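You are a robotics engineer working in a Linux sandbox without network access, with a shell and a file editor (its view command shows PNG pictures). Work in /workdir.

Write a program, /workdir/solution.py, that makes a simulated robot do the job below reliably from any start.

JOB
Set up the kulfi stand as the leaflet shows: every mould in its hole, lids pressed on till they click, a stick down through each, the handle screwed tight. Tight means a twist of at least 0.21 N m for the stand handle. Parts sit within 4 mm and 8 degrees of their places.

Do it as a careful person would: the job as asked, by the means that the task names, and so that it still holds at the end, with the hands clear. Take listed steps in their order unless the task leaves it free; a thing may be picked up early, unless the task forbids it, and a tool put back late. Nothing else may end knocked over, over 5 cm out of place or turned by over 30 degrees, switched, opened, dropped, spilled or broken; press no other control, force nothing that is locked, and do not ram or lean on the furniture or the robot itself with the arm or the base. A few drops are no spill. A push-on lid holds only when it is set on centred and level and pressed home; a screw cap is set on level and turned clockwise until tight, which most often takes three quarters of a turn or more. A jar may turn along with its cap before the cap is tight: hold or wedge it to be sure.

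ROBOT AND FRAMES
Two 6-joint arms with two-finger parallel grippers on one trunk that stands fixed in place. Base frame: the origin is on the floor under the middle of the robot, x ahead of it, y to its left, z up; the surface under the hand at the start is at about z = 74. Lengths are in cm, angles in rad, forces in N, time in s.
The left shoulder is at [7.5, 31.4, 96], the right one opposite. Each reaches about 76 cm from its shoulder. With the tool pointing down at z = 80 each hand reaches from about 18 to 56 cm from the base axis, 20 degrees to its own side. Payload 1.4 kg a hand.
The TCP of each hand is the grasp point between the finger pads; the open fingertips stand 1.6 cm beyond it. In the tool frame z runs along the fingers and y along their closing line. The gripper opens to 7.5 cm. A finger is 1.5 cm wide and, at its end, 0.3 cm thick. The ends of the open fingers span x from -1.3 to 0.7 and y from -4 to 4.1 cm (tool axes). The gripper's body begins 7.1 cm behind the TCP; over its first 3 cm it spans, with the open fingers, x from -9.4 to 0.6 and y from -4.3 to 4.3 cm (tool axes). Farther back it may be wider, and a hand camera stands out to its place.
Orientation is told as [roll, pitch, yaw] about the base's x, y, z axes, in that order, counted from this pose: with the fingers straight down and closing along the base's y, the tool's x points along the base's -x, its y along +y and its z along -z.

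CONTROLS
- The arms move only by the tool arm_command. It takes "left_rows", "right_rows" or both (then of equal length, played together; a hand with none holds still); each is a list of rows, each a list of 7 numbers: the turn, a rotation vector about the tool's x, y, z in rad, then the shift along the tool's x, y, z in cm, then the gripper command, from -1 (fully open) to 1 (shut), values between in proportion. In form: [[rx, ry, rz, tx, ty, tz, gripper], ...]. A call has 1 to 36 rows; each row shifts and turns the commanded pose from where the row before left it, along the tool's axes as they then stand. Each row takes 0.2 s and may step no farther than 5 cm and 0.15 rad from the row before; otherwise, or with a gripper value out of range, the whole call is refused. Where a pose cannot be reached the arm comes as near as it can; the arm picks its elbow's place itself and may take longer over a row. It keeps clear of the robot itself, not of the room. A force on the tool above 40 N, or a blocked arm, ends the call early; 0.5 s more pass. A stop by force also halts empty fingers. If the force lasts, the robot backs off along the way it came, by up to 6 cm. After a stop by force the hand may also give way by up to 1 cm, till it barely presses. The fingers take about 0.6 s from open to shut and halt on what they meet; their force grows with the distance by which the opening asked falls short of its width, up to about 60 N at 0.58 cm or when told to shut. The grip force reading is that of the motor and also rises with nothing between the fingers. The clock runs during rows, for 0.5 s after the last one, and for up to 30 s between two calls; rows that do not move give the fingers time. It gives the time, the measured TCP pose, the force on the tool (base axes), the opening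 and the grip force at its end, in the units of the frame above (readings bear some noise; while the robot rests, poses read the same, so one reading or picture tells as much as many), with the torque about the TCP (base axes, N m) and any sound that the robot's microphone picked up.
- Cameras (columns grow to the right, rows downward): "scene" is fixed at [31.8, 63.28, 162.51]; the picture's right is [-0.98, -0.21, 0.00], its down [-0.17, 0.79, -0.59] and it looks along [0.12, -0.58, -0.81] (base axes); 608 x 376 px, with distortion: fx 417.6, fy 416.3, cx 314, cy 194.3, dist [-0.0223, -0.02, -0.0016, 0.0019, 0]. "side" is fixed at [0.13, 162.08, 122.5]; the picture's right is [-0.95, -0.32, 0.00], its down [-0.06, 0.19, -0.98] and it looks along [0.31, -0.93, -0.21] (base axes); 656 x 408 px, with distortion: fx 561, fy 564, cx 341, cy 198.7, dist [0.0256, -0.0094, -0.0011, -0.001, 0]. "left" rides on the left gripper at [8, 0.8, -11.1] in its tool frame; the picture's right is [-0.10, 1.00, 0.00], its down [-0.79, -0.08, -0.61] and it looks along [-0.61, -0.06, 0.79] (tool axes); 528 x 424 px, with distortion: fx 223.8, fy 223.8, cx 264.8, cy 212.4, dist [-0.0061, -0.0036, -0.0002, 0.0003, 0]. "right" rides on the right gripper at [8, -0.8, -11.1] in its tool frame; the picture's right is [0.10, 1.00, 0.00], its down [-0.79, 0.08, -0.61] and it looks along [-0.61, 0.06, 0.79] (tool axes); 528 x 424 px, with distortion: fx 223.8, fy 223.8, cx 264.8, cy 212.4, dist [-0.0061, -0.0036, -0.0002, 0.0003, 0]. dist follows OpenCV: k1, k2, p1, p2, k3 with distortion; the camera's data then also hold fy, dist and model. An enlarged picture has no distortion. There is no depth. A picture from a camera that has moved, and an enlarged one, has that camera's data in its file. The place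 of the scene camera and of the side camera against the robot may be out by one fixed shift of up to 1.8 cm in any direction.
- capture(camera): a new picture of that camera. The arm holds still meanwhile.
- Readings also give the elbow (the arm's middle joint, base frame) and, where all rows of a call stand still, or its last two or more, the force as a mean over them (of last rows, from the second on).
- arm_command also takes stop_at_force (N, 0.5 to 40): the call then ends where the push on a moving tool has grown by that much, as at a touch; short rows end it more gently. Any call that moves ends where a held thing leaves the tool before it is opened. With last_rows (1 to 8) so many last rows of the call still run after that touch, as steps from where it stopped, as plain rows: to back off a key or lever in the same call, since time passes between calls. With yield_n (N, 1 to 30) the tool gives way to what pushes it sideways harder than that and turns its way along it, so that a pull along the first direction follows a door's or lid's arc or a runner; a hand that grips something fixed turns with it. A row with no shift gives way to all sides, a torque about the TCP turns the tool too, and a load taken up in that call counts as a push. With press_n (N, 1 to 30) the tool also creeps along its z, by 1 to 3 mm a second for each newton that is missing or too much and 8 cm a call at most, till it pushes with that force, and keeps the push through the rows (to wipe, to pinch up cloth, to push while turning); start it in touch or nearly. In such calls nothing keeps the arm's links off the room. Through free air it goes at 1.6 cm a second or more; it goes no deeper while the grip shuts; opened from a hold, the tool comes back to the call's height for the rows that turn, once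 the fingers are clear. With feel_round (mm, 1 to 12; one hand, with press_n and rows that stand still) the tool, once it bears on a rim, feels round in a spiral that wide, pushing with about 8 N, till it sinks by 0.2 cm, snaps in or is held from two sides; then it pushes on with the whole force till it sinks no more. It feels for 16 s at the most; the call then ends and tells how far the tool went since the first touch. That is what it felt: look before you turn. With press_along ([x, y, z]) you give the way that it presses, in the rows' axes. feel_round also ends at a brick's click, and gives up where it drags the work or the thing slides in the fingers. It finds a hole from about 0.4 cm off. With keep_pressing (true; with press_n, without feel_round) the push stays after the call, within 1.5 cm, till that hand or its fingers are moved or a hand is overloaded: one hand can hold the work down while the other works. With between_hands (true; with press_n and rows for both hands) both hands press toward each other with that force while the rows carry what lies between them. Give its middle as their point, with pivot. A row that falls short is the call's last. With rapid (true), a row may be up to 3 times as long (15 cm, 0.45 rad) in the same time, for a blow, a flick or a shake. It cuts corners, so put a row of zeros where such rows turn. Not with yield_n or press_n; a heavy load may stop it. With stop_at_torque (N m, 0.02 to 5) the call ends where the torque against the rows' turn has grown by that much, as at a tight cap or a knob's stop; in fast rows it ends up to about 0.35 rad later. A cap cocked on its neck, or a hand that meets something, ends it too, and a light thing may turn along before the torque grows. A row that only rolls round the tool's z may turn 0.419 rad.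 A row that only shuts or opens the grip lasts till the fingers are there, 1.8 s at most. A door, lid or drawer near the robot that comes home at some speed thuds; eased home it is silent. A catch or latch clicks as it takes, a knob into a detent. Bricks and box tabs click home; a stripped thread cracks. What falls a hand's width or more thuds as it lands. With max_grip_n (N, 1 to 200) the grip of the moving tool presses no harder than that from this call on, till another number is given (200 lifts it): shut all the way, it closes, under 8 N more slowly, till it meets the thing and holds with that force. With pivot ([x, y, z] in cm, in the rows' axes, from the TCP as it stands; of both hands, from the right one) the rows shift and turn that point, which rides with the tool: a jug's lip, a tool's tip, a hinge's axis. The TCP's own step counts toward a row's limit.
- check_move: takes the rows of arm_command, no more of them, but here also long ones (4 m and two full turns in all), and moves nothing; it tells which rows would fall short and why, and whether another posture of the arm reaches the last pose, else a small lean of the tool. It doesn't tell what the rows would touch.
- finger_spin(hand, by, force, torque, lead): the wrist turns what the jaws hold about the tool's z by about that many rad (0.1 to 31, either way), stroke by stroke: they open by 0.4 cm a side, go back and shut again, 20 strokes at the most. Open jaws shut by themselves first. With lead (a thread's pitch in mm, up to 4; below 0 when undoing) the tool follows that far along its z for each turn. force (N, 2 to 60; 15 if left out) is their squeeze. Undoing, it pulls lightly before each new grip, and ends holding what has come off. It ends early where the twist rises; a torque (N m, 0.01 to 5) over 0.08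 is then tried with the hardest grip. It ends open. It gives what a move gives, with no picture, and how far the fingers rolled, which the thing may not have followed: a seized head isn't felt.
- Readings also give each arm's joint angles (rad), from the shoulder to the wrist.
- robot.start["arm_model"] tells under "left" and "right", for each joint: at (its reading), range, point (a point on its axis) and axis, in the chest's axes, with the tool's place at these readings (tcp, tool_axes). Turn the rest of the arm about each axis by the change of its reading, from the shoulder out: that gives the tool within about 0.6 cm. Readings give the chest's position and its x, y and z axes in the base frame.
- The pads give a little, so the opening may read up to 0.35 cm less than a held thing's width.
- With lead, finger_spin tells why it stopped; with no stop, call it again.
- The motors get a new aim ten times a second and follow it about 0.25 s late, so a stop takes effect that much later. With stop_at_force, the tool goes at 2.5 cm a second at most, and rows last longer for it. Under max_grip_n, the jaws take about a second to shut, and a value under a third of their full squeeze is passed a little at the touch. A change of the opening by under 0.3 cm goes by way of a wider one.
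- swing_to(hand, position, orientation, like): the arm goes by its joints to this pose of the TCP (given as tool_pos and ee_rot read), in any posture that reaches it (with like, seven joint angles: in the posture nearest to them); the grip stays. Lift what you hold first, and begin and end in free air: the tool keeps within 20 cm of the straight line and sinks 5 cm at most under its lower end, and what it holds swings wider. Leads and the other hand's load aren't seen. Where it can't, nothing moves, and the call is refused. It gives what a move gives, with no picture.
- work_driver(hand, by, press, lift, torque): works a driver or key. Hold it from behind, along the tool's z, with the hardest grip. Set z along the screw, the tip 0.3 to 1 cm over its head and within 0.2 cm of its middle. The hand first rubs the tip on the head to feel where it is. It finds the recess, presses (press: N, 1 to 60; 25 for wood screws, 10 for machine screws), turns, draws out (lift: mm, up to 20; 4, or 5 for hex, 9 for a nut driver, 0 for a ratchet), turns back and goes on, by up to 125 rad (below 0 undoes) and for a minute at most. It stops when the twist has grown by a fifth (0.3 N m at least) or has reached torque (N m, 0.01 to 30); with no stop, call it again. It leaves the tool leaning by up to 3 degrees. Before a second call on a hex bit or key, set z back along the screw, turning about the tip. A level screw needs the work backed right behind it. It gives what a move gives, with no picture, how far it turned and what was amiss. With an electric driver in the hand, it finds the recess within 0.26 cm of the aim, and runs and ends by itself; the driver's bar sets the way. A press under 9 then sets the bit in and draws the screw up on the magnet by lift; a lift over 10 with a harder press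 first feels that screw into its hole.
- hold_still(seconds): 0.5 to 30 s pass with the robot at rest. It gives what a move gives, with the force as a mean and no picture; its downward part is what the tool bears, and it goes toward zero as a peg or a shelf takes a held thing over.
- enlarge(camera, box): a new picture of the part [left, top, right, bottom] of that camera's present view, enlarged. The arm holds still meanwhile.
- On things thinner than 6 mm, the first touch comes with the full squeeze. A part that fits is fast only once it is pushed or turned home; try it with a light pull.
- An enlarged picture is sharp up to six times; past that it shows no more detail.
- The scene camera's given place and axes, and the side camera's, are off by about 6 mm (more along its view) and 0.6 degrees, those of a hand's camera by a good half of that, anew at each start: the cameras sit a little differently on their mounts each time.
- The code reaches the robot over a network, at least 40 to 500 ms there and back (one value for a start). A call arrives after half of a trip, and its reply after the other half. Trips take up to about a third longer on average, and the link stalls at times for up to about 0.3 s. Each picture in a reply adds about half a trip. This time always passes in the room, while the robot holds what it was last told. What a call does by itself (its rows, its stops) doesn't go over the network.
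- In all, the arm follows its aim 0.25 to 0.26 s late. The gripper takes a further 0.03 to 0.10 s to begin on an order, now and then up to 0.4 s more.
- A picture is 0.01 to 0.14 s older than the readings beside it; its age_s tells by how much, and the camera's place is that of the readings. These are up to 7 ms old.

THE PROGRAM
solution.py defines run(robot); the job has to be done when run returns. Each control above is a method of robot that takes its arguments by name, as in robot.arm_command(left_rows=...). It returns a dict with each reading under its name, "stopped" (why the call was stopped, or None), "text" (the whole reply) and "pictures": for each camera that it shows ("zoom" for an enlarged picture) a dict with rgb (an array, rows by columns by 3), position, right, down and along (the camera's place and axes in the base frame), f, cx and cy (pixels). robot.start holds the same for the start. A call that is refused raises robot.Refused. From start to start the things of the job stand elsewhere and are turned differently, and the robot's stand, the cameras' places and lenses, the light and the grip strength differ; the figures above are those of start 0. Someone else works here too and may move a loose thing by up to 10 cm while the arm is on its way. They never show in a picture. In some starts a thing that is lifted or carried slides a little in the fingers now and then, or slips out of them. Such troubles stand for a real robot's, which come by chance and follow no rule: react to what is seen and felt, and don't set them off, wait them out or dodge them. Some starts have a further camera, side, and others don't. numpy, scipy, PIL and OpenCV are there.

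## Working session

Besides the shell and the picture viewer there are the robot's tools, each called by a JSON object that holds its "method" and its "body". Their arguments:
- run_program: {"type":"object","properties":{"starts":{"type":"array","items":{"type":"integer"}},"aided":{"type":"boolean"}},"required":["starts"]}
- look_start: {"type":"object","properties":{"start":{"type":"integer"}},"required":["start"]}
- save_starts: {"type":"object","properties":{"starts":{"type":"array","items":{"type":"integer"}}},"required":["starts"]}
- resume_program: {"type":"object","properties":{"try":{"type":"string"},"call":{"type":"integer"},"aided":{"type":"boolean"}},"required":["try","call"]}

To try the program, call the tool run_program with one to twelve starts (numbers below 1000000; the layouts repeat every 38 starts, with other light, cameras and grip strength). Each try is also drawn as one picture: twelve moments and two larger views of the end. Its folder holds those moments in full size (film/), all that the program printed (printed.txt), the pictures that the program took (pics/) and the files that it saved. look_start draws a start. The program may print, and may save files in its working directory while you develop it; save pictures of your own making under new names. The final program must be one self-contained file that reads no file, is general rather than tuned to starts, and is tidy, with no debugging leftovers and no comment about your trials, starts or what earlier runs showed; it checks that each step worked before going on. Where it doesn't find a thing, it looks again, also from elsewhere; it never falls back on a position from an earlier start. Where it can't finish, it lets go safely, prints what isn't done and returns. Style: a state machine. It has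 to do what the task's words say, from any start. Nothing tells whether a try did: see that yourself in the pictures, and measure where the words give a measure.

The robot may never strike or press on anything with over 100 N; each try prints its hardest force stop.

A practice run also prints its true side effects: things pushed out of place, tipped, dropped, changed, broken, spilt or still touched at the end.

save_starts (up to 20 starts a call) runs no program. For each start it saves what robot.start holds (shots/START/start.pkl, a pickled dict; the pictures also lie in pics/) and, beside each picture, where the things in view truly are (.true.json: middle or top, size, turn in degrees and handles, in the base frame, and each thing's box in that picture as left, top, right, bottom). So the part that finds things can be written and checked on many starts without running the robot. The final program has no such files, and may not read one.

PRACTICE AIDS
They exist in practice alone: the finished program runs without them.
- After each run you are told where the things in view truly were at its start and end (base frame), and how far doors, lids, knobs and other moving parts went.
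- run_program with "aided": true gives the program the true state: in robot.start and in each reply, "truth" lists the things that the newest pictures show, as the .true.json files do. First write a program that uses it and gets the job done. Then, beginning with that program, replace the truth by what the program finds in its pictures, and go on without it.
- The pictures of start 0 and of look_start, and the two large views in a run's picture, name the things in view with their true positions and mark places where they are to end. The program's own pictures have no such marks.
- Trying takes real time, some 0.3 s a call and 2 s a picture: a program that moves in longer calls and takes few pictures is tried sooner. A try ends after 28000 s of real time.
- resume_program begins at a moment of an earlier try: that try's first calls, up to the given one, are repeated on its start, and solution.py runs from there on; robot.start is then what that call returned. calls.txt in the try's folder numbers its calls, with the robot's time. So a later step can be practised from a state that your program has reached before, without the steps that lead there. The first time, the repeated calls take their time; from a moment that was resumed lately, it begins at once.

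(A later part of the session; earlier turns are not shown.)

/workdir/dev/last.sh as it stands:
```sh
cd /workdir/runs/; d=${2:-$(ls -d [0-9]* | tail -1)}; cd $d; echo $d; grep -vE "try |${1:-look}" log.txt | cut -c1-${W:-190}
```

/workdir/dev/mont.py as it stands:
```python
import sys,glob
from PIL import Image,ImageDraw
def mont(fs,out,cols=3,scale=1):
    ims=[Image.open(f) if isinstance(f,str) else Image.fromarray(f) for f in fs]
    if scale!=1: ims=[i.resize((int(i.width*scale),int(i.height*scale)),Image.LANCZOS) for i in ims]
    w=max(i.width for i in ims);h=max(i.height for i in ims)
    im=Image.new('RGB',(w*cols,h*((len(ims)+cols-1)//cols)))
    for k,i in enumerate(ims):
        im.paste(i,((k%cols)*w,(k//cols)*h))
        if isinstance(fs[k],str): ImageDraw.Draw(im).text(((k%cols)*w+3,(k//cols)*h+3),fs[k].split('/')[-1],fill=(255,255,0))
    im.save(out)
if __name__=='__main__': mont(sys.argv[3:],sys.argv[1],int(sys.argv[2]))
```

{"method": "run_program", "body": {"starts": [12,5,21,0], "aided": true}}

```text
start 12: the program ran to its end; ended at 846 s after 646 calls; force stops 0; side effects: none; picture: runs/022_start12/film.png
truly, at the start (base frame, cm): kulfi stand middle [52.2, 4.2, 78.1], turned -90.0 degrees; holder plate middle [52.5, -28.9, 76.0], turned -75.0 degrees; kulfi mould middle [36.5, 40.2, 79.6], turned -90.0 degrees; kulfi mould middle [36.5, 32.0, 79.6], turned -90.0 degrees; kulfi mould middle [36.5, 23.8, 79.6], turned -90.0 degrees; kulfi mould middle [45.0, 40.2, 79.6], turned -90.0 degrees; kulfi mould middle [45.0, 32.0, 79.6], turned -90.0 degrees; kulfi mould middle [45.0, 23.8, 79.6], turned -90.0 degrees; bamboo stick middle [54.3, 42.2, 81.7], turned -90.0 degrees; bamboo stick middle [54.7, 38.0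, 81.7], turned -90.0 degrees; bamboo stick middle [54.5, 34.0, 81.7], turned -90.0 degrees; bamboo stick middle [54.5, 30.0, 81.7], turned -90.0 degrees; bamboo stick middle [54.3, 26.0, 81.7], turned -90.0 degrees; bamboo stick middle [54.3, 22.2, 81.7], turned -90.0 degrees; mould lid middle [34.6, -11.6, 76.2], turned -89.0 degrees; mould lid middle [34.7, -19.4, 76.2], turned -89.0 degrees
truly, at the end (base frame, cm): kulfi stand middle [39.5, 6.3, 78.1], turned -112.0 degrees; holder plate middle [39.5, 6.3, 80.0], turned -37.0 degrees; kulfi mould middle [45.0, 8.6, 78.7], turned -172.0 degrees; kulfi mould middle [44.3, 2.6, 78.7], turned -147.0 degrees; kulfi mould middle [38.8, 0.3, 78.7], turned -97.0 degrees; kulfi mould middle [34.6, 9.9, 78.7], turned -169.0 degrees; kulfi mould middle [34.0, 3.9, 78.7], turned -165.0 degrees; kulfi mould middle [40.1, 12.3, 78.7], turned -124.0 degrees; bamboo stick middle [34.6, 9.8, 81.1], turned -157.0 degrees; bamboo stick middle [40.1, 12.2, 81.1], turned -146.0 degrees; bamboo stick middle [33.9, 3.8, 81.1], turned -156.0 degrees; bamboo stick middle [45.0, 8.5, 81.1], turned -134.0 degrees; bamboo stick middle [38.8, 0.2, 81.1], turned -142.0 degrees; bamboo stick middle [44.3, 2.5, 81.1], turned -129.0 degrees; mould lid middle [34.6, 9.9, 83.1], turned -80.0 degrees; mould lid middle [44.3, 2.6, 83.1], turned -71.0 degrees
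pick: the fingers did not get down to the lid
pick: the handle is not where it should be
pick: the handle is not where it should be
pick: the handle slipped out of the right hand
screw: the stand is not where it was
the stand is set up; the handle bore a twist of 0.49 N m

start 5: the program ran to its end; ended at 262 s after 214 calls; force stops 0; side effects: none; picture: runs/022_start5/film.png
truly, at the start (base frame, cm): kulfi stand middle [47.2, 7.3, 78.1], turned -84.0 degrees; holder plate middle [51.8, -27.6, 76.0], turned -78.0 degrees; kulfi mould middle [34.9, 40.7, 79.6], turned -92.0 degrees; kulfi mould middle [34.6, 32.5, 79.6], turned -92.0 degrees; kulfi mould middle [34.2, 24.3, 79.6], turned -92.0 degrees; kulfi mould middle [43.4, 40.3, 79.6], turned -92.0 degrees; kulfi mould middle [43.1, 32.1, 79.6], turned -92.0 degrees; kulfi mould middle [42.7, 23.9, 79.6], turned -92.0 degrees; bamboo stick middle [52.8, 41.9, 81.7], turned -92.0 degrees; bamboo stick middle [52.9, 37.7, 81.7], turned -92.0 degrees; bamboo stick middle [52.7, 33.7, 81.7], turned -92.0 degrees; bamboo stick middle [52.5, 29.7, 81.7], turned -92.0 degrees; bamboo stick middle [52.1, 25.7, 81.7], turned -92.0 degrees; bamboo stick middle [52.0, 21.9, 81.7], turned -92.0 degrees; mould lid middle [35.0, -9.2, 76.2], turned -92.0 degrees; mould lid middle [34.7, -17.0, 76.2], turned -92.0 degrees
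truly, at the end (base frame, cm): kulfi stand middle [37.1, 6.7, 78.1], turned -83.0 degrees; holder plate middle [37.1, 6.7, 80.0], turned -31.0 degrees; kulfi mould middle [42.4, 9.5, 78.7], turned -163.0 degrees; kulfi mould middle [37.0, 0.6, 78.7], turned -111.0 degrees; kulfi mould middle [42.3, 3.4, 78.7], turned -118.0 degrees; kulfi mould middle [32.0, 9.7, 78.7], turned -165.0 degrees; kulfi mould middle [37.3, 12.6, 78.7], turned -125.0 degrees; kulfi mould middle [31.9, 3.7, 78.7], turned -128.0 degrees; bamboo stick middle [52.8, 41.9, 81.7], turned -92.0 degrees; bamboo stick middle [52.8, 37.7, 81.7], turned -92.0 degrees; bamboo stick middle [52.7, 33.7, 81.7], turned -92.0 degrees; bamboo stick middle [52.5, 29.7, 81.7], turned -92.0 degrees; bamboo stick middle [52.1, 25.7, 81.7], turned -92.0 degrees; bamboo stick middle [52.0, 21.9, 81.7], turned -92.0 degrees; mould lid middle [35.0, -9.2, 76.2], turned -92.0 degrees; mould lid middle [34.7, -17.0, 76.2], turned -92.0 degrees
pick: the right hand cannot reach [42.6 10.  85.7]
pick: the right hand cannot reach [42.7 10.  85.7]
recover: the right hand cannot reach [42.7 10.  85.7]
recover: the right hand cannot reach [42.6  9.9 85.7]
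recover: the right hand cannot reach [42.5  9.8 85.7]
recover: the right hand cannot reach [42.4  9.7 85.7]
recover: the right hand cannot reach [42.3  9.6 85.7]
not done: lid

start 21: the program ran to its end; ended at 477 s after 338 calls; force stops 1, the hardest at 40 N; side effects: kulfi board b is still touched; picture: runs/022_start21/film.png
truly, at the start (base frame, cm): kulfi stand middle [49.1, 7.0, 78.1], turned -82.0 degrees; holder plate middle [50.3, -28.6, 76.0], turned -75.0 degrees; kulfi mould middle [36.0, 41.1, 79.6], turned -93.0 degrees; kulfi mould middle [35.5, 33.0, 79.6], turned -93.0 degrees; kulfi mould middle [35.0, 24.8, 79.6], turned -93.0 degrees; kulfi mould middle [44.5, 40.7, 79.6], turned -93.0 degrees; kulfi mould middle [44.0, 32.5, 79.6], turned -93.0 degrees; kulfi mould middle [43.5, 24.3, 79.6], turned -93.0 degrees; bamboo stick middle [53.9, 42.1, 81.7], turned -93.0 degrees; bamboo stick middle [54.0, 37.9, 81.7], turned -93.0 degrees; bamboo stick middle [53.6, 33.9, 81.7], turned -93.0 degrees; bamboo stick middle [53.4, 29.9, 81.7], turned -93.0 degrees; bamboo stick middle [53.0, 25.9, 81.7], turned -93.0 degrees; bamboo stick middle [52.7, 22.1, 81.7], turned -93.0 degrees; mould lid middle [32.4, -11.3, 76.2], turned -89.0 degrees; mould lid middle [32.6, -19.1, 76.2], turned -89.0 degrees
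truly, at the end (base frame, cm): kulfi stand middle [36.7, 6.1, 78.1], turned -78.0 degrees; holder plate middle [36.7, 6.1, 80.0], turned -23.0 degrees; kulfi mould middle [41.5, 9.7, 78.7], turned -150.0 degrees; kulfi mould middle [37.4, 0.1, 78.7], turned -104.0 degrees; kulfi mould middle [42.2, 3.7, 78.7], turned -118.0 degrees; kulfi mould middle [31.1, 8.5, 78.7], turned -155.0 degrees; kulfi mould middle [35.9, 12.1, 78.7], turned -129.0 degrees; kulfi mould middle [31.8, 2.6, 78.7], turned -131.0 degrees; bamboo stick middle [53.9, 42.1, 81.7], turned -93.0 degrees; bamboo stick middle [54.0, 37.9, 81.7], turned -93.0 degrees; bamboo stick middle [53.6, 33.9, 81.7], turned -93.0 degrees; bamboo stick middle [53.4, 29.9, 81.7], turned -93.0 degrees; bamboo stick middle [53.0, 25.9, 81.7], turned -93.0 degrees; bamboo stick middle [52.7, 22.1, 81.7], turned -93.0 degrees; mould lid middle [31.1, 8.6, 83.1], turned -67.0 degrees; mould lid middle [42.2, 3.7, 83.1], turned -58.0 degrees
pick: the stand is not where it should be
pick: the fingers did not get down to the lid
pick: the fingers did not get down to the lid
pick: the fingers did not get down to the lid
pick: the fingers did not get down to the lid
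pick: the fingers did not get down to the lid
pick: the fingers did not get down to the lid
pick: the fingers did not get down to the lid
not done: lid

start 0: the program ran to its end; ended at 132 s after 111 calls; force stops 0; side effects: kulfi mould2 is still touched; picture: runs/022_start0/film.png
truly, at the start (base frame, cm): kulfi stand middle [52.1, 5.3, 78.1], turned -90.0 degrees; holder plate middle [54.7, -27.7, 76.0], turned -78.0 degrees; kulfi mould middle [36.2, 39.6, 79.6], turned -89.0 degrees; kulfi mould middle [36.5, 31.5, 79.6], turned -89.0 degrees; kulfi mould middle [36.7, 23.3, 79.6], turned -89.0 degrees; kulfi mould middle [44.7, 39.9, 79.6], turned -89.0 degrees; kulfi mould middle [45.0, 31.7, 79.6], turned -89.0 degrees; kulfi mould middle [45.2, 23.5, 79.6], turned -89.0 degrees; bamboo stick middle [54.0, 42.1, 81.7], turned -89.0 degrees; bamboo stick middle [54.5, 37.9, 81.7], turned -89.0 degrees; bamboo stick middle [54.4, 33.9, 81.7], turned -89.0 degrees; bamboo stick middle [54.5, 29.9, 81.7], turned -89.0 degrees; bamboo stick middle [54.4, 25.9, 81.7], turned -89.0 degrees; bamboo stick middle [54.5, 22.1, 81.7], turned -89.0 degrees; mould lid middle [37.7, -9.5, 76.2], turned -92.0 degrees; mould lid middle [37.5, -17.3, 76.2], turned -92.0 degrees
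truly, at the end (base frame, cm): kulfi stand middle [40.2, 5.7, 78.1], turned -90.0 degrees; holder plate middle [40.2, 5.8, 80.0], turned -33.0 degrees; kulfi mould middle [36.2, 39.6, 79.6], turned -89.0 degrees; kulfi mould middle [45.3, 2.4, 78.7], turned -132.0 degrees; kulfi mould middle [39.7, -0.2, 84.0], turned -88.0 degrees; kulfi mould middle [44.7, 39.9, 79.6], turned -89.0 degrees; kulfi mould middle [45.0, 31.7, 79.6], turned -89.0 degrees; kulfi mould middle [45.2, 23.5, 79.6], turned -89.0 degrees; bamboo stick middle [54.0, 42.1, 81.7], turned -89.0 degrees; bamboo stick middle [54.5, 37.9, 81.7], turned -89.0 degrees; bamboo stick middle [54.4, 33.9, 81.7], turned -89.0 degrees; bamboo stick middle [54.5, 29.9, 81.7], turned -89.0 degrees; bamboo stick middle [54.4, 25.9, 81.7], turned -89.0 degrees; bamboo stick middle [54.5, 22.1, 81.7], turned -89.0 degrees; mould lid middle [37.7, -9.5, 76.2], turned -92.0 degrees; mould lid middle [37.5, -17.3, 76.2], turned -92.0 degrees
aim: the mould is not where it should be
aim: the mould is not where it should be
aim: the mould is not where it should be
aim: the mould is not where it should be
aim: the mould is not where it should be
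aim: the mould is not where it should be
aim: the mould is not where it should be
not done: mould
```

View /workdir/runs/022_start12/film.png

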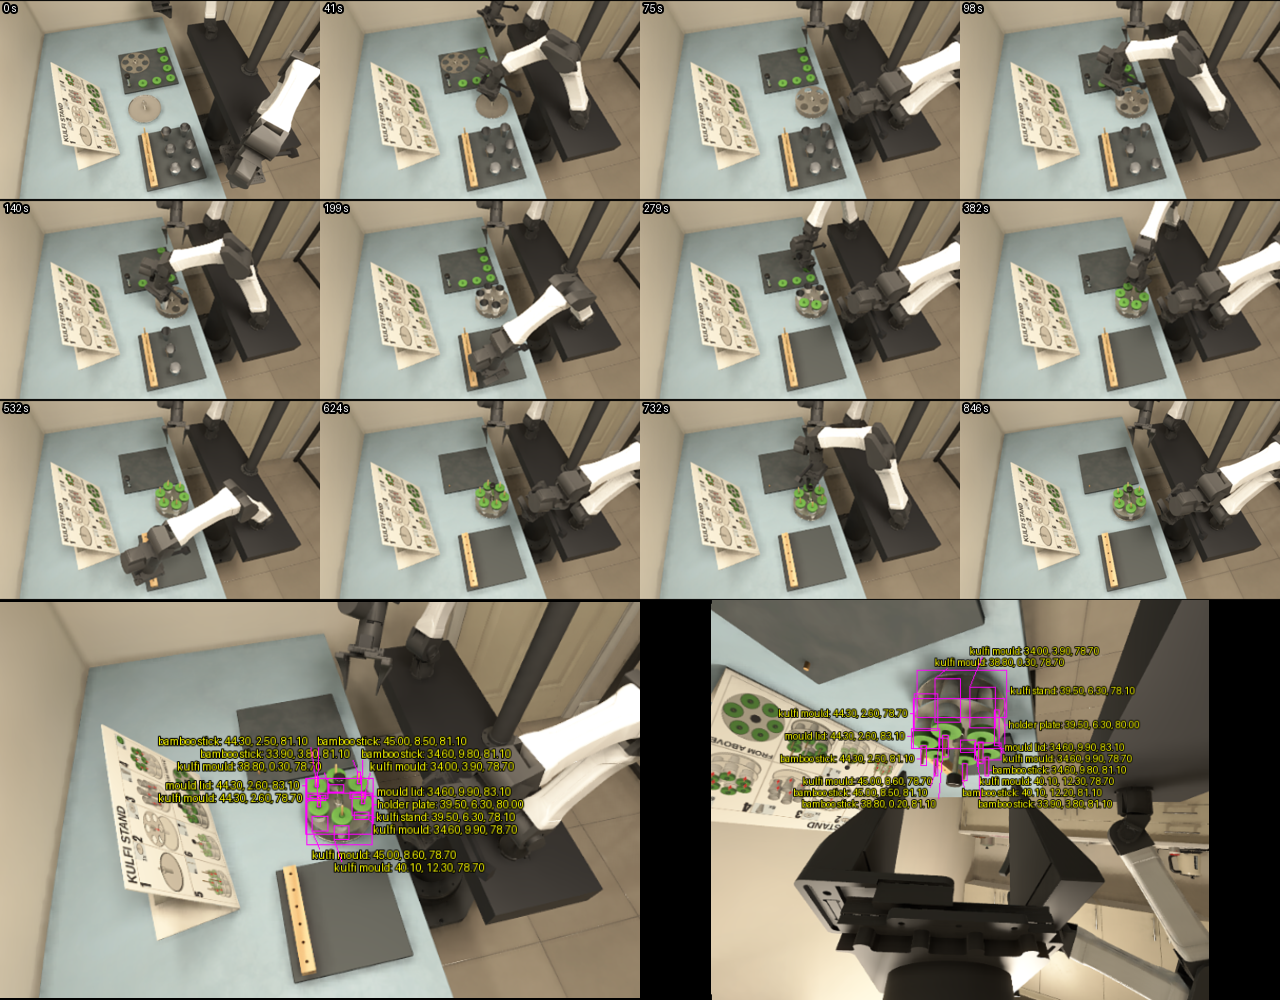

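```bash
cd /workdir && W=170 bash dev/last.sh "look|STATE|settle|aim |   in " 022_start12 | tail -n +10
```

```text
  11   16.7    recognise lid 0.76 [ 42.05 -11.41  75.2 ] [ 41.75 -11.11  75.2 ]
  11   16.7    recognise lid 0.19 [ 35.31 -12.85  75.2 ] [ 33.81 -11.35  75.2 ]
  11   16.7 left 0 lid:0.91 lid:0.76 lid:0.71 pla:0.65 wid:0.94 sta:0.65 han:0.57 nar:0.73 mou:0.59 mou:0.62 mou:0.64 mou:0.57 mou:0.63 mou:0.65 sti:0.60 sti:0.60 sti:0.5
  13   19.4 left 1 lid:0.82 lid:0.80 pla:0.90 wid:0.95 sta:0.78 han:0.69 nar:0.90 mou:0.67 mou:0.65 mou:0.75 mou:0.76 mou:0.66 mou:0.78 sti:0.71 sti:0.63 sti:0.50 sti:0.6
  15   21.7 left 2 lid:0.69 lid:0.66 pla:0.59 wid:0.93 sta:0.51 han:0.50 nar:0.92 mou:0.69 mou:0.64 mou:0.68 mou:0.73 mou:0.75 mou:0.72 sti:0.72 sti:0.65 sti:0.56 sti:0.7
  17   24.1 left 3 lid:0.59 lid:0.55 lid:0.82 lid:0.73 lid:0.78 lid:0.85 pla:0.65 wid:0.93 sta:0.68 han:0.62 nar:0.93 mou:0.72 mou:0.64 mou:0.73 sti:0.56 sti:0.65 sti:0.7
  18   26.3 choose stand [51.57  4.65 73.96] left 20.0
  23   34.1    grip stand 0.74 48.6
  30   42.5 stand [37.06  5.61 73.99] [37.9   5.22 74.  ]
  30   42.5 choose plate [ 51.93 -28.52  75.23] right 14.0
  36   52.4    grip plate 2.3 35.4
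  57   72.1 seated plate [ 0.03 -0.02  0.08] miss 0.04 tilt 0.1
  57   72.1 choose mould [35.92 32.7  75.2 ] left 14.0
  62   82.7    grip mould 4.33 16.8
  76   98.1 seated mould [ 0.01 -0.15  0.04] miss 0.08 tilt 0.8
  76   98.1 choose mould [35.88 24.47 75.21] left 14.0
  80  105.3    grip mould 4.25 17.9
  95  120.9 seated mould [ 0.02 -0.18  0.01] miss 0.13 tilt 1.0
  95  120.9 choose mould [35.92 41.06 75.2 ] left 14.0
 101  130.5    grip mould 4.29 17.0
 114  145.1 seated mould [-0.2  -0.05  0.03] miss 0.13 tilt 1.0
 114  145.1 choose mould [44.6  32.75 75.21] left 14.0
 118  152.3    grip mould 4.33 16.3
 135  169.8 seated mould [ 0.03 -0.18  0.02] miss 0.13 tilt 0.6
 135  169.8 choose mould [44.56 24.47 75.22] left 14.0
 140  177.9    grip mould 4.29 17.3
 153  190.9 seated mould [-0.02 -0.17  0.02] miss 0.14 tilt 0.8
 153  190.9 choose mould [44.66 41.11 75.2 ] left 14.0
 160  201.2    grip mould 4.21 18.8
 174  216.2 seated mould [-0.09 -0.08  0.01] miss 0.09 tilt 0.6
 174  216.2 choose lid [ 34.4  -26.63  75.19] right 17.0
 180  226.2    grip lid 4.91 26.3
 191  238.7    [arm_command] stopped=None ['heard: snap']
 191  238.7    press 8 [ 0.08 -0.02 -1.2 ] [-0.9 -0.9  6.6]
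 196  243.1 seated lid [-0.05 -0.03  0.04] miss 0.07 tilt 1.1
 196  243.1 choose lid [ 34.57 -34.41  75.18] right 17.0
 201  251.8    grip lid 4.84 25.6
 213  265.7    [arm_command] stopped=None ['heard: snap']
 213  265.7    press 8 [ 0.1  -0.13 -1.19] [-7.5 -8.4  6.9]
 218  270.5 seated lid [-0.17  0.03  0.03] miss 0.19 tilt 1.1
 218  270.5 choose lid [ 34.28 -18.88  75.2 ] right 14.0
 223  278.8    grip lid 4.84 30.0
 233  290.4    [arm_command] stopped=None ['heard: snap']
 233  290.4    press 8 [ 0.11  0.01 -1.19] [1.1 1.7 8.5]
 238  294.9 seated lid [0.02 0.06 0.03] miss 0.06 tilt 1.0
 238  294.9 choose lid [ 34.14 -11.05  75.23] right 14.0
 242  301.7    grip lid 4.88 25.7
 252  313.0    [arm_command] stopped=None ['heard: snap']
 252  313.0    press 8 [ 0.14  0.08 -1.12] [-0.8  0.4  5.4]
 257  317.4 seated lid [-0.04 -0.07  0.05] miss 0.08 tilt 1.0
 257  317.4 choose lid [ 42.15 -10.91  75.22] right 14.0
 262  325.1    grip lid 4.91 25.8
 271  335.0    [arm_command] stopped=None ['heard: snap']
 271  335.0    press 8 [-0.03 -0.02 -1.17] [-0.2 -0.1  7.6]
 276  339.4 seated lid [0.04 0.06 0.02] miss 0.08 tilt 1.0
 276  339.4 choose lid [ 50.18 -10.75  75.21] right 14.0
 285  349.8 TROUBLE pick the fingers did not get down to the lid
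 290  355.9 choose lid [ 50.21 -10.73  75.2 ] right 14.0
 300  367.2    grip lid 4.88 25.7
 312  380.3    [arm_command] stopped=None ['heard: snap']
 312  380.3    press 8 [ 0.05  0.06 -1.11] [-0.6 -0.7  5.4]
 317  384.6 seated lid [0.05 0.07 0.03] miss 0.09 tilt 0.9
 317  384.6 choose stick [54.23 22.66 75.21] left 17.0
 325  397.4    grip stick 0.47 18.4
 345  417.0 seated stick [ 0.2  -0.08 -0.01] miss 0.05 tilt 1.0
 345  417.0 choose stick [54.26 26.72 75.19] left 17.0
 352  427.1    grip stick 0.47 19.2
 367  443.5 seated stick [ 0.11 -0.08  0.02] miss 0.02 tilt 0.7
 367  443.5 choose stick [54.29 30.76 75.19] left 17.0
 372  452.7    grip stick 0.47 19.0
 392  473.2 seated stick [ 0.16 -0.04 -0.01] miss 0.10 tilt 0.4
 392  473.2 choose stick [54.28 34.77 75.19] left 17.0
 398  482.7    grip stick 0.47 20.0
 417  502.5 seated stick [ 0.08 -0.04  0.01] miss 0.04 tilt 0.3
 417  502.5 choose stick [54.31 38.82 75.2 ] left 20.0
 424  513.5    grip stick 0.47 19.3
 438  528.6 seated stick [0.01 0.01 0.01] miss 0.02 tilt 0.2
 438  528.6 choose stick [54.31 42.86 75.2 ] left 20.0
 443  537.1    grip stick 0.47 16.6
 459  554.5 seated stick [ 0.09 -0.05 -0.01] miss 0.07 tilt 0.2
 459  554.5 choose handle [ 57.7  -10.79  75.17] right 26.0
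 462  560.4 TROUBLE pick the handle is not where it should be
 469  568.1 choose handle [58.32 -9.4  75.2 ] right 26.0
 471  570.8 TROUBLE pick the handle is not where it should be
 478  578.5 choose handle [59.9  -8.84 74.  ] right 29.000000000000004
 484  586.4    grip handle 2.57 35.3
 485  588.5    [arm_command] stopped=stopped in row 3 (right hand): the held thing left the tool; the commanded pose is now the measured one ['stopped in row 3 (right han
 485  588.5    SLIP handle [59.82 -8.95 76.04] 0.0 2.57
 485  588.5 TROUBLE pick the handle slipped out of the right hand
 490  593.6 choose handle [ 57.39 -11.21  75.2 ] right 23.0
 499  604.0    grip handle 2.81 34.7
 517  621.0 seated handle [-0.01  0.    0.04] miss 0.01 tilt 0.2
 528  638.7 stroke 1 gap 0.77 -1.47 2.81 [-5.8  5.3  2. ] [-0.43 -0.45  0.13]
 537  653.1 stroke 2 gap 0.75 -1.46 2.77 [-5.7  0.7 12.6] [-0.55 -0.73  0.08]
 547  669.1 stroke 3 gap 0.64 -1.46 2.81 [-3.3 -0.2 12.8] [-0.82 -0.7   0.09]
 556  683.2 stroke 4 gap 0.61 -1.46 2.81 [-8.   2.1 11.8] [-0.48 -0.85  0.15]
 565  698.5 stroke 5 gap 0.51 -1.47 2.77 [-5.6 -0.1 13.3] [-0.57 -0.57  0.15]
 574  714.3 stroke 6 gap 0.44 -1.47 2.85 [ 0.7 -4.4 15.4] [-0.41 -0.17  0.02]
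 583  730.0 stroke 7 gap 0.36 -1.46 2.81 [-3.5 -1.4 13.6] [-0.61 -0.84  0.06]
 588  734.9 TROUBLE screw the stand is not where it was
 593  740.6    regain 0.56 [38.55  6.49 73.96] [0. 0. 0.] 0.621436360969777
 605  765.5 stroke 9 gap 0.31 -1.47 2.81 [-7.3  0.1 11.9] [-0.48 -0.56  0.12]
 615  787.2 stroke 10 gap 0.23 -1.46 2.85 [-9.1  2.3 12.5] [-0.64 -0.69  0.01]
 624  807.1 stroke 11 gap 0.16 -1.47 2.77 [-4.2 -2.9 14.7] [-0.47 -0.68  0.03]
 633  827.7    [arm_command] stopped=stopped in row 24 (left hand): the torque grew by the amount asked; the commanded pose is now the measured one ['stopped in row 24 (l
 633  827.7 stroke 12 gap 0.11 -1.42 2.81 [ 0.4  0.6 -1.1] [0.08 0.08 0.01]
 635  832.1    tight -1.443 [-1.9  0.3 22.6] [-0.22 -0.58  0.21]
 636  833.1    tight -1.484 [-2.7  0.6 22.9] [-0.37 -0.7   0.31]
 637  834.1    tight -1.52 [-3.6  0.3 22.8] [-0.34 -0.74  0.31]
 638  835.1    tight -1.566 [-2.8  1.7 23.4] [-0.37 -0.71  0.37]
 639  836.1    tight -1.612 [-3.   0.3 23.4] [-0.31 -0.6   0.41]
 640  837.1    tight -1.653 [-3.4  1.  24.7] [-0.37 -0.66  0.49]
 646  845.7 final lid miss 0.22 dz 0.05 tilt 1.0 support 0.82 (97)
 646  845.7 final lid miss 0.13 dz 0.04 tilt 1.1 support 0.80 (118)
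 646  845.7 final lid miss 0.15 dz 0.05 tilt 0.8 support 0.85 (133)
 646  845.7 final lid miss 0.16 dz 0.04 tilt 1.2 support 0.83 (92)
 646  845.7 final lid miss 0.19 dz 0.04 tilt 1.2 support 0.84 (132)
 646  845.7 final plate miss 0.06 dz 0.04 tilt 0.1 support 0.73 (256)
 646  845.7 final mould miss 0.25 dz 0.05 tilt 0.6 support 0.57 (67)
 646  845.7 final mould miss 0.11 dz 0.04 tilt 1.5 support 0.67 (23)
 646  845.7 final mould miss 0.08 dz 0.03 tilt 1.3 support 0.66 (38)
 646  845.7 final mould miss 0.09 dz 0.03 tilt 1.5 support 0.47 (13)
 646  845.7 final mould miss 0.10 dz 0.04 tilt 1.2 support 0.46 (57)
 646  845.7 final mould miss 0.23 dz 0.03 tilt 0.8 support 0.58 (57)
 646  845.7 final stick miss 0.04 dz 0.01 tilt 0.1 support 0.79 (52)
 646  845.7 final stick miss 0.03 dz 0.01 tilt 0.2 support 0.81 (58)
 646  845.7 final stick miss 0.07 dz -0.01 tilt 0.9 support 0.83 (54)
 646  845.7 final stick miss 0.06 dz -0.00 tilt 0.2 support 0.87 (58)
 646  845.7 final stick miss 0.04 dz 0.01 tilt 0.6 support 0.83 (57)
 646  845.7 final stick miss 0.11 dz -0.02 tilt 0.4 support 0.64 (54)
 646  845.7 final lid miss 0.22 dz 0.04 tilt 1.3 support 0.85 (141)
 646  845.7 final handle miss 0.01 dz 0.01 tilt 0.4 support 0.80 (138)
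```

```bash
cd /workdir && W=220 bash dev/last.sh "STATE" 022_start12 | awk '$1>=276 && $1<=300' ; echo; grep -n "" runs/022_start12/log.txt | awk '$2>=459 && $2<=500' | grep -v STATE | cut -c1-200
```

```text
 276  339.4    look ['right', 'left'] lid 0.79 group 0.77 lid:0.69 lid:0.82 lid:0.85 lid:0.77 lid:0.79 pla:0.76 wid:0.95 sta:0.66 mou:0.73 mou:0.87 mou:0.77 mou:0.70 mou:0.53
 276  339.4 seated lid [0.04 0.06 0.02] miss 0.08 tilt 1.0
 276  339.4 choose lid [ 50.18 -10.75  75.21] right 14.0
 278  343.3    look ['right'] lid 0.79 group 0.00 lid:0.79 wid:0.95 han:0.45
 279  345.1      settle [-0.94 -0.24 -1.09] [ 1.39  6.13 -1.16 -0.82  1.72 -1.08]
 280  345.9      settle [-1.01 -0.31 -1.03] [ 2.37 21.4  -2.02 12.97 -1.58 -3.  ]
 281  346.7      settle [-1.21 -0.22 -0.97] [ 2.01 31.29  5.9  20.86 -6.1  -0.63]
 282  347.5      settle [0.1  0.12 0.42] [  3.38  40.    11.71  35.68 -11.74   1.44]
 283  348.2      settle [0.11 0.12 0.4 ] [  4.28  32.5   14.6   33.86 -12.2    0.  ]
 284  349.0      settle [0.15 0.09 0.36] [  5.77  26.6   14.84  34.27 -10.37   1.59]
 285  349.8      settle [0.45 0.16 0.36] [  6.2   23.08  11.52  37.28 -11.15  -3.44]
 285  349.8 TROUBLE pick the fingers did not get down to the lid
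 290  355.9 choose lid [ 50.21 -10.73  75.2 ] right 14.0
 292  359.2    look ['right'] lid 0.82 group 0.00 wid:0.97 han:0.28 lid:0.82
 293  361.0      settle [1.44 0.39 0.39] [ 6.88 19.89  8.16 32.67 -8.28 -3.77]
 294  361.8      settle [1.31 0.38 0.38] [ 5.33 15.48  7.37  0.18 -4.05 -2.17]
 295  362.5      settle [ 0.23 -0.03  0.33] [  4.08  15.2   -1.27 -21.35  -1.16  -2.27]
 296  363.3      settle [-0.31 -0.18  0.12] [  2.29  12.77  -5.71 -18.08  -1.63  -3.26]
 297  364.1      settle [-0.17 -0.16  0.27] [  2.31   7.76  -0.15 -13.21  -0.2   -3.9 ]
 298  364.9      settle [-0.12 -0.11  0.28] [ 1.83  3.76 -0.69 -3.9   1.44 -3.77]
 299  365.6      settle [0.18 0.04 0.11] [ 0.65  0.15 -2.12  4.74  0.21 -4.29]
 300  367.2    grip lid 4.88 25.7

500: 459  554.5    look ['left', 'right'] stick 0.81 group 0.70 lid:0.65 lid:0.78 lid:0.83 lid:0.73 pla:0.61 sta:0.60 nar:0.97 mou:0.35 mou:0.35 mou:0.67 mou:0.60 mou:0.57 sti:0.79 sti:0.68 sti:0.81 s
501: 459  554.5 seated stick [ 0.09 -0.05 -0.01] miss 0.07 tilt 0.2
503: 459  554.5 choose handle [ 57.7  -10.79  75.17] right 26.0
505: 462  560.4    look ['right'] handle 0.20 group 0.00 wid:0.92 han:0.20
506: 462  560.4 TROUBLE pick the handle is not where it should be
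508: 467  565.8    try handle 0.58 [58.9  -9.29 75.2 ] -> [58.89 -9.41 75.2 ] 0.39 22
509: 467  565.8    try handle 0.37 [ 56.2  -10.49  75.2 ] -> [ 56.27 -10.65  75.2 ] 0.34 25
510: 469  568.1    try handle 0.56 [58.3  -9.29 75.2 ] -> [58.32 -9.4  75.2 ] 0.53 23
512: 469  568.1 choose handle [58.32 -9.4  75.2 ] right 26.0
514: 471  570.8    look ['right'] handle 0.26 group 0.00 wid:0.93 han:0.26
515: 471  570.8 TROUBLE pick the handle is not where it should be
517: 476  576.2    try handle 0.52 [ 59.22 -10.6   75.2 ] -> [ 59.32 -10.71  75.2 ] 0.44 22
518: 476  576.2    try handle 0.46 [51.72 -7.9  74.  ] -> [51.68 -7.92 74.  ] 0.32 21
519: 476  576.2    try handle 0.43 [ 64.62 -19.9   74.  ] -> [ 64.56 -19.91  74.  ] 0.09 7
520: 476  576.2    try handle 0.38 [54.72 -6.1  74.  ] -> [54.75 -6.36 74.  ] 0.31 22
521: 476  576.2    try handle 0.37 [ 56.52 -10.6   75.2 ] -> [ 56.41 -10.76  75.2 ] 0.31 22
522: 478  578.5    try handle 0.66 [59.82 -8.8  74.  ] -> [59.9  -8.84 74.  ] 0.56 24
524: 478  578.5 choose handle [59.9  -8.84 74.  ] right 29.000000000000004
526: 480  581.3    look ['right'] handle 0.30 group 0.00 wid:0.96 han:0.30
527: 481  583.1      settle [0.22 0.23 0.05] [-0.65  5.88  2.6  -3.14 -3.88 -7.18]
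528: 482  583.9      settle [0.12 0.09 0.03] [  0.45  14.59 -14.85   4.94  -4.92  -5.66]
529: 483  584.6      settle [-0.07  0.02 -0.  ] [  0.73  20.09 -26.    11.2   -4.98  -3.78]
530: 484  586.4    grip handle 2.57 35.3
531: 485  588.5    [arm_command] stopped=stopped in row 3 (right hand): the held thing left the tool; the commanded pose is now the measured one ['stopped in row 3 (right hand): the held thing left th
532: 485  588.5    SLIP handle [59.82 -8.95 76.04] 0.0 2.57
533: 485  588.5 TROUBLE pick the handle slipped out of the right hand
535: 490  593.6    try handle 0.66 [ 57.2  -11.24  75.2 ] -> [ 57.39 -11.21  75.2 ] 0.65 22
537: 490  593.6 choose handle [ 57.39 -11.21  75.2 ] right 23.0
539: 492  596.5    look ['right'] handle 0.70 group 0.00 wid:0.96 han:0.70
540: 493  598.3      settle [-0.25 -0.07 -0.02] [  0.73  20.09 -26.    11.2   -4.98  -3.78]
541: 494  599.1      settle [0.06 0.03 0.55] [ 2.41  5.91  1.69 -5.53 -0.15 -1.05]
542: 495  599.8      settle [-0.04 -0.03  0.16] [ 2.25 -2.52  4.44 -6.1   0.02  1.87]
543: 496  600.6      settle [0.17 0.01 0.09] [ 2.19 -4.76  4.42 -3.62  0.93  4.11]
544: 497  601.4      settle [-0.12 -0.09 -0.22] [ 1.48 -4.25  1.92 -5.28 -0.19  0.05]
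545: 498  602.2      settle [0.   0.   0.12] [ 0.7  -3.09  4.41 -4.74 -1.23 -0.77]
546: 499  604.0    grip handle 2.81 34.7
```

```bash
cd /workdir && W=220 bash dev/last.sh "STATE" 022_start0 | awk '$1>=72' ; cat dev/harness.py dev/drive.py
```

```text
  73   93.8    look ['left', 'right'] mould 0.78 group 0.64 lid:0.73 lid:0.45 pla:0.66 sta:0.52 mou:0.78
  73   93.8 seated mould [-0.07 -0.13  0.03] miss 0.09 tilt 1.0
  73   93.8 choose mould [35.4  23.53 75.21] left 14.0
  75   96.8    look ['left'] mould 0.71 group 0.00 pla:0.94 nar:0.93 mou:0.75 mou:0.71 mou:0.52
  76   98.6      settle [-0.1   0.02  0.01] [0. 0. 0. 0. 0. 0.]
  77  101.0    grip mould 4.25 17.9
  81  105.7    look ['left', 'right'] mould 0.21 group 0.83 lid:0.75 lid:0.84 lid:0.81 lid:0.53 pla:0.84 wid:0.90 sta:0.61 han:0.31 nar:0.91 mou:0.70 mou:0.85 mou:0.44 mou:0.21 mou:0.78 mou:0.51
  81  105.7 TROUBLE aim the mould is not where it should be
  86  110.1    look ['left', 'right'] mould 0.22 group 0.82 lid:0.75 lid:0.83 lid:0.80 pla:0.84 wid:0.89 sta:0.61 han:0.22 nar:0.90 mou:0.70 mou:0.85 mou:0.47 mou:0.22 mou:0.76 mou:0.48
  86  110.1 TROUBLE aim the mould is not where it should be
  91  114.5    look ['left', 'right'] mould 0.20 group 0.83 lid:0.73 lid:0.83 lid:0.80 pla:0.85 wid:0.89 sta:0.60 han:0.34 nar:0.90 mou:0.68 mou:0.84 mou:0.46 mou:0.20 mou:0.73 mou:0.53
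  91  114.5 TROUBLE aim the mould is not where it should be
  96  118.9    look ['left', 'right'] mould 0.22 group 0.83 lid:0.73 lid:0.82 lid:0.79 pla:0.85 wid:0.89 sta:0.61 han:0.18 nar:0.91 mou:0.68 mou:0.85 mou:0.46 mou:0.22 mou:0.77 mou:0.53
  96  118.9 TROUBLE aim the mould is not where it should be
 101  123.2    look ['left', 'right'] mould 0.23 group 0.83 lid:0.76 lid:0.84 lid:0.81 pla:0.85 wid:0.90 sta:0.60 han:0.30 nar:0.92 mou:0.68 mou:0.84 mou:0.46 mou:0.23 mou:0.75 mou:0.51
 101  123.2 TROUBLE aim the mould is not where it should be
 106  127.6    look ['left', 'right'] mould 0.23 group 0.84 lid:0.75 lid:0.83 lid:0.81 pla:0.85 wid:0.90 sta:0.61 nar:0.89 mou:0.65 mou:0.86 mou:0.44 mou:0.23 mou:0.76 mou:0.57 sti:0.26
 106  127.6 TROUBLE aim the mould is not where it should be
 111  131.9    look ['left', 'right'] mould 0.21 group 0.83 lid:0.74 lid:0.83 lid:0.80 pla:0.84 wid:0.89 sta:0.60 han:0.17 nar:0.91 mou:0.66 mou:0.84 mou:0.45 mou:0.21 mou:0.73 mou:0.49
 111  131.9 TROUBLE aim the mould is not where it should be


# ======== development harness ========
import pickle as _pk, time as _tm, os as _os
np.set_printoptions(precision=2, suppress=True, linewidth=220)
class Spy:
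    def __init__(s, robot):
        s._r = robot; s.start = robot.start; s.Refused = robot.Refused; s.n = 0; s.truth = robot.start.get('truth'); s.t = 0
        s.f = open('calls.pkl', 'wb'); s._save('start', {}, robot.start)
    def _save(s, name, k, r):
        q = dict(r)
        if name != 'start': q['pictures'] = {c: {a: b for a, b in p.items() if a != 'rgb'} for c, p in r.get('pictures', {}).items()}
        _pk.dump((name, k, q), s.f); s.f.flush()
    def __getattr__(s, name):
        def call(**k):
            r = getattr(s._r, name)(**k); s.n += 1; s._save(name, k, r); s.truth = r.get('truth', s.truth); s.t = r.get('time', s.t)
            extra = [l for l in r['text'].split('\n') if not l.startswith(('left_', 'right_', 'time', 'chest', 'left joints allow', 'right joints allow'))] if name not in ('enlarge', 'capture') else []
            if r.get('stopped') or extra: log('   [%s] stopped=%s %s' % (name, r.get('stopped'), extra))
            return r
        return call
_LOG = []; SPY = []
def log(*a):
    if not _LOG: _LOG.append(open('log.txt', 'w'))
    print('%4d %6.1f' % ((SPY[0].n, SPY[0].t) if SPY else (0, 0)), *a, file=_LOG[0], flush=True)
def overlay(world, view, bodies=None, scale=1):
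    im = cv2.resize(view.rgb, None, fx=scale, fy=scale, interpolation=cv2.INTER_CUBIC)
    m = view.marks(world.bodies if bodies is None else bodies, world.blockers())
    for u in m.uv:
        x, y = np.round((u + .5) * scale - .5).astype(int); im[max(y - (scale > 1), 0):y + 1, max(x - (scale > 1), 0):x + 1] = (255, 0, 0)
    return im
_fit = World.fit
def _fit_spy(self, views, bodies=None, **k):
    _fit(self, views, bodies, **k)
    if SPY:
        _os.makedirs('ov', exist_ok=True)
        cv2.imwrite('ov/%04d.jpg' % SPY[0].n, np.hstack([overlay(self, v, bodies)[:424, :, ::-1] for v in views]), [cv2.IMWRITE_JPEG_QUALITY, 88, cv2.IMWRITE_JPEG_SAMPLING_FACTOR, cv2.IMWRITE_JPEG_SAMPLING_FACTOR_444])
World.fit = _fit_spy

class _P(_pk.Pickler):
    def persistent_id(s, o):
        if isinstance(o, Spy): return ('robot',)
        if isinstance(o, Shape): return ('shape', [k for k, v in SHAPES.items() if v is o][0])
        if isinstance(o, type) and o.__name__ in ('Job', 'Hand', 'World', 'Body', 'Pose', 'View', 'Mouth'): return ('class', o.__name__)
        if isinstance(o, dict) and 'pictures' in o: return ('dict', {k: v for k, v in o.items() if k != 'pictures'})
        if isinstance(o, np.ndarray) and o.ndim == 3 and o.size > 1e5: return ('none',)
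    def reducer_override(s, o):
        if type(o).__name__ in ('Job', 'Hand', 'World', 'Body', 'Pose', 'View'): return (type(o), (), dict(o.__dict__)) if False else (object.__new__, (type(o),), dict(o.__dict__))
        return NotImplemented
class _U(_pk.Unpickler):
    def persistent_load(s, t):
        return {'robot': lambda: SPY[0], 'shape': lambda: SHAPES[t[1]], 'class': lambda: globals()[t[1]], 'dict': lambda: t[1], 'none': lambda: None}[t[0]]()
def checkpoint(job, state):
    _os.makedirs('ck', exist_ok=True)
    with open('ck/%04d_%s.pkl' % (SPY[0].n, state), 'wb') as f: _P(f).dump((job, state, SPY[0].n))
    log('== STATE', state)
def run(robot):
    import traceback, io, base64
    robot = Spy(robot); SPY.append(robot)
    if RESUME:
        job, state, robot.n = _U(io.BytesIO(base64.b64decode(RESUME))).load(); state = STATE or state
    else:
        job, state = Job(robot), 'survey'
    try:
        while state != 'done' and state != STOP:
            checkpoint(job, state)
            state = job.step(state) if hasattr(job, 'step') else getattr(job, state)()
        checkpoint(job, state)
    except Exception:
        log(traceback.format_exc()); print(traceback.format_exc()[-600:])
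```

```bash
cd /workdir && ls runs/022_start0/ov | tail -12; python dev/mont.py /tmp/m.jpg 1 runs/022_start0/ov/0075.jpg runs/022_start0/ov/0081.jpg; ls runs/022_start12/ov | tr '\n' ' '
```

```text
0058.jpg
0064.jpg
0067.jpg
0073.jpg
0075.jpg
0081.jpg
0086.jpg
0091.jpg
0096.jpg
0101.jpg
0106.jpg
0111.jpg
0002.jpg 0004.jpg 0006.jpg 0008.jpg 0011.jpg 0013.jpg 0015.jpg 0017.jpg 0020.jpg 0026.jpg 0030.jpg 0033.jpg 0040.jpg 0048.jpg 0057.jpg 0060.jpg 0066.jpg 0070.jpg 0076.jpg 0078.jpg 0084.jpg 0089.jpg 0095.jpg 0097.jpg 0105.jpg 0108.jpg 0114.jpg 0116.jpg 0122.jpg 0125.jpg 0129.jpg 0135.jpg 0137.jpg 0144.jpg 0147.jpg 0153.jpg 0155.jpg 0164.jpg 0168.jpg 0174.jpg 0177.jpg 0184.jpg 0188.jpg 0196.jpg 0198.jpg 0205.jpg 0210.jpg 0218.jpg 0220.jpg 0227.jpg 0231.jpg 0238.jpg 0240.jpg 0246.jpg 0249.jpg 0257.jpg 0259.jpg 0266.jpg 0269.jpg 0276.jpg 0278.jpg 0290.jpg 0292.jpg 0304.jpg 0308.jpg 0317.jpg 0320.jpg 0329.jpg 0332.jpg 0345.jpg 0347.jpg 0356.jpg 0361.jpg 0367.jpg 0369.jpg 0376.jpg 0379.jpg 0392.jpg 0394.jpg 0402.jpg 0405.jpg 0417.jpg 0419.jpg 0428.jpg 0432.jpg 0438.jpg 0440.jpg 0447.jpg 0450.jpg 0459.jpg 0462.jpg 0467.jpg 0469.jpg 0471.jpg 0476.jpg 0478.jpg 0480.jpg 0490.jpg 0492.jpg 0503.jpg 0508.jpg 0517.jpg 0521.jpg 0533.jpg 0542.jpg 0552.jpg 0561.jpg 0570.jpg 0579.jpg 0588.jpg 0593.jpg 0600.jpg 0610.jpg 0620.jpg 0629.jpg 0646.jpg 
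```

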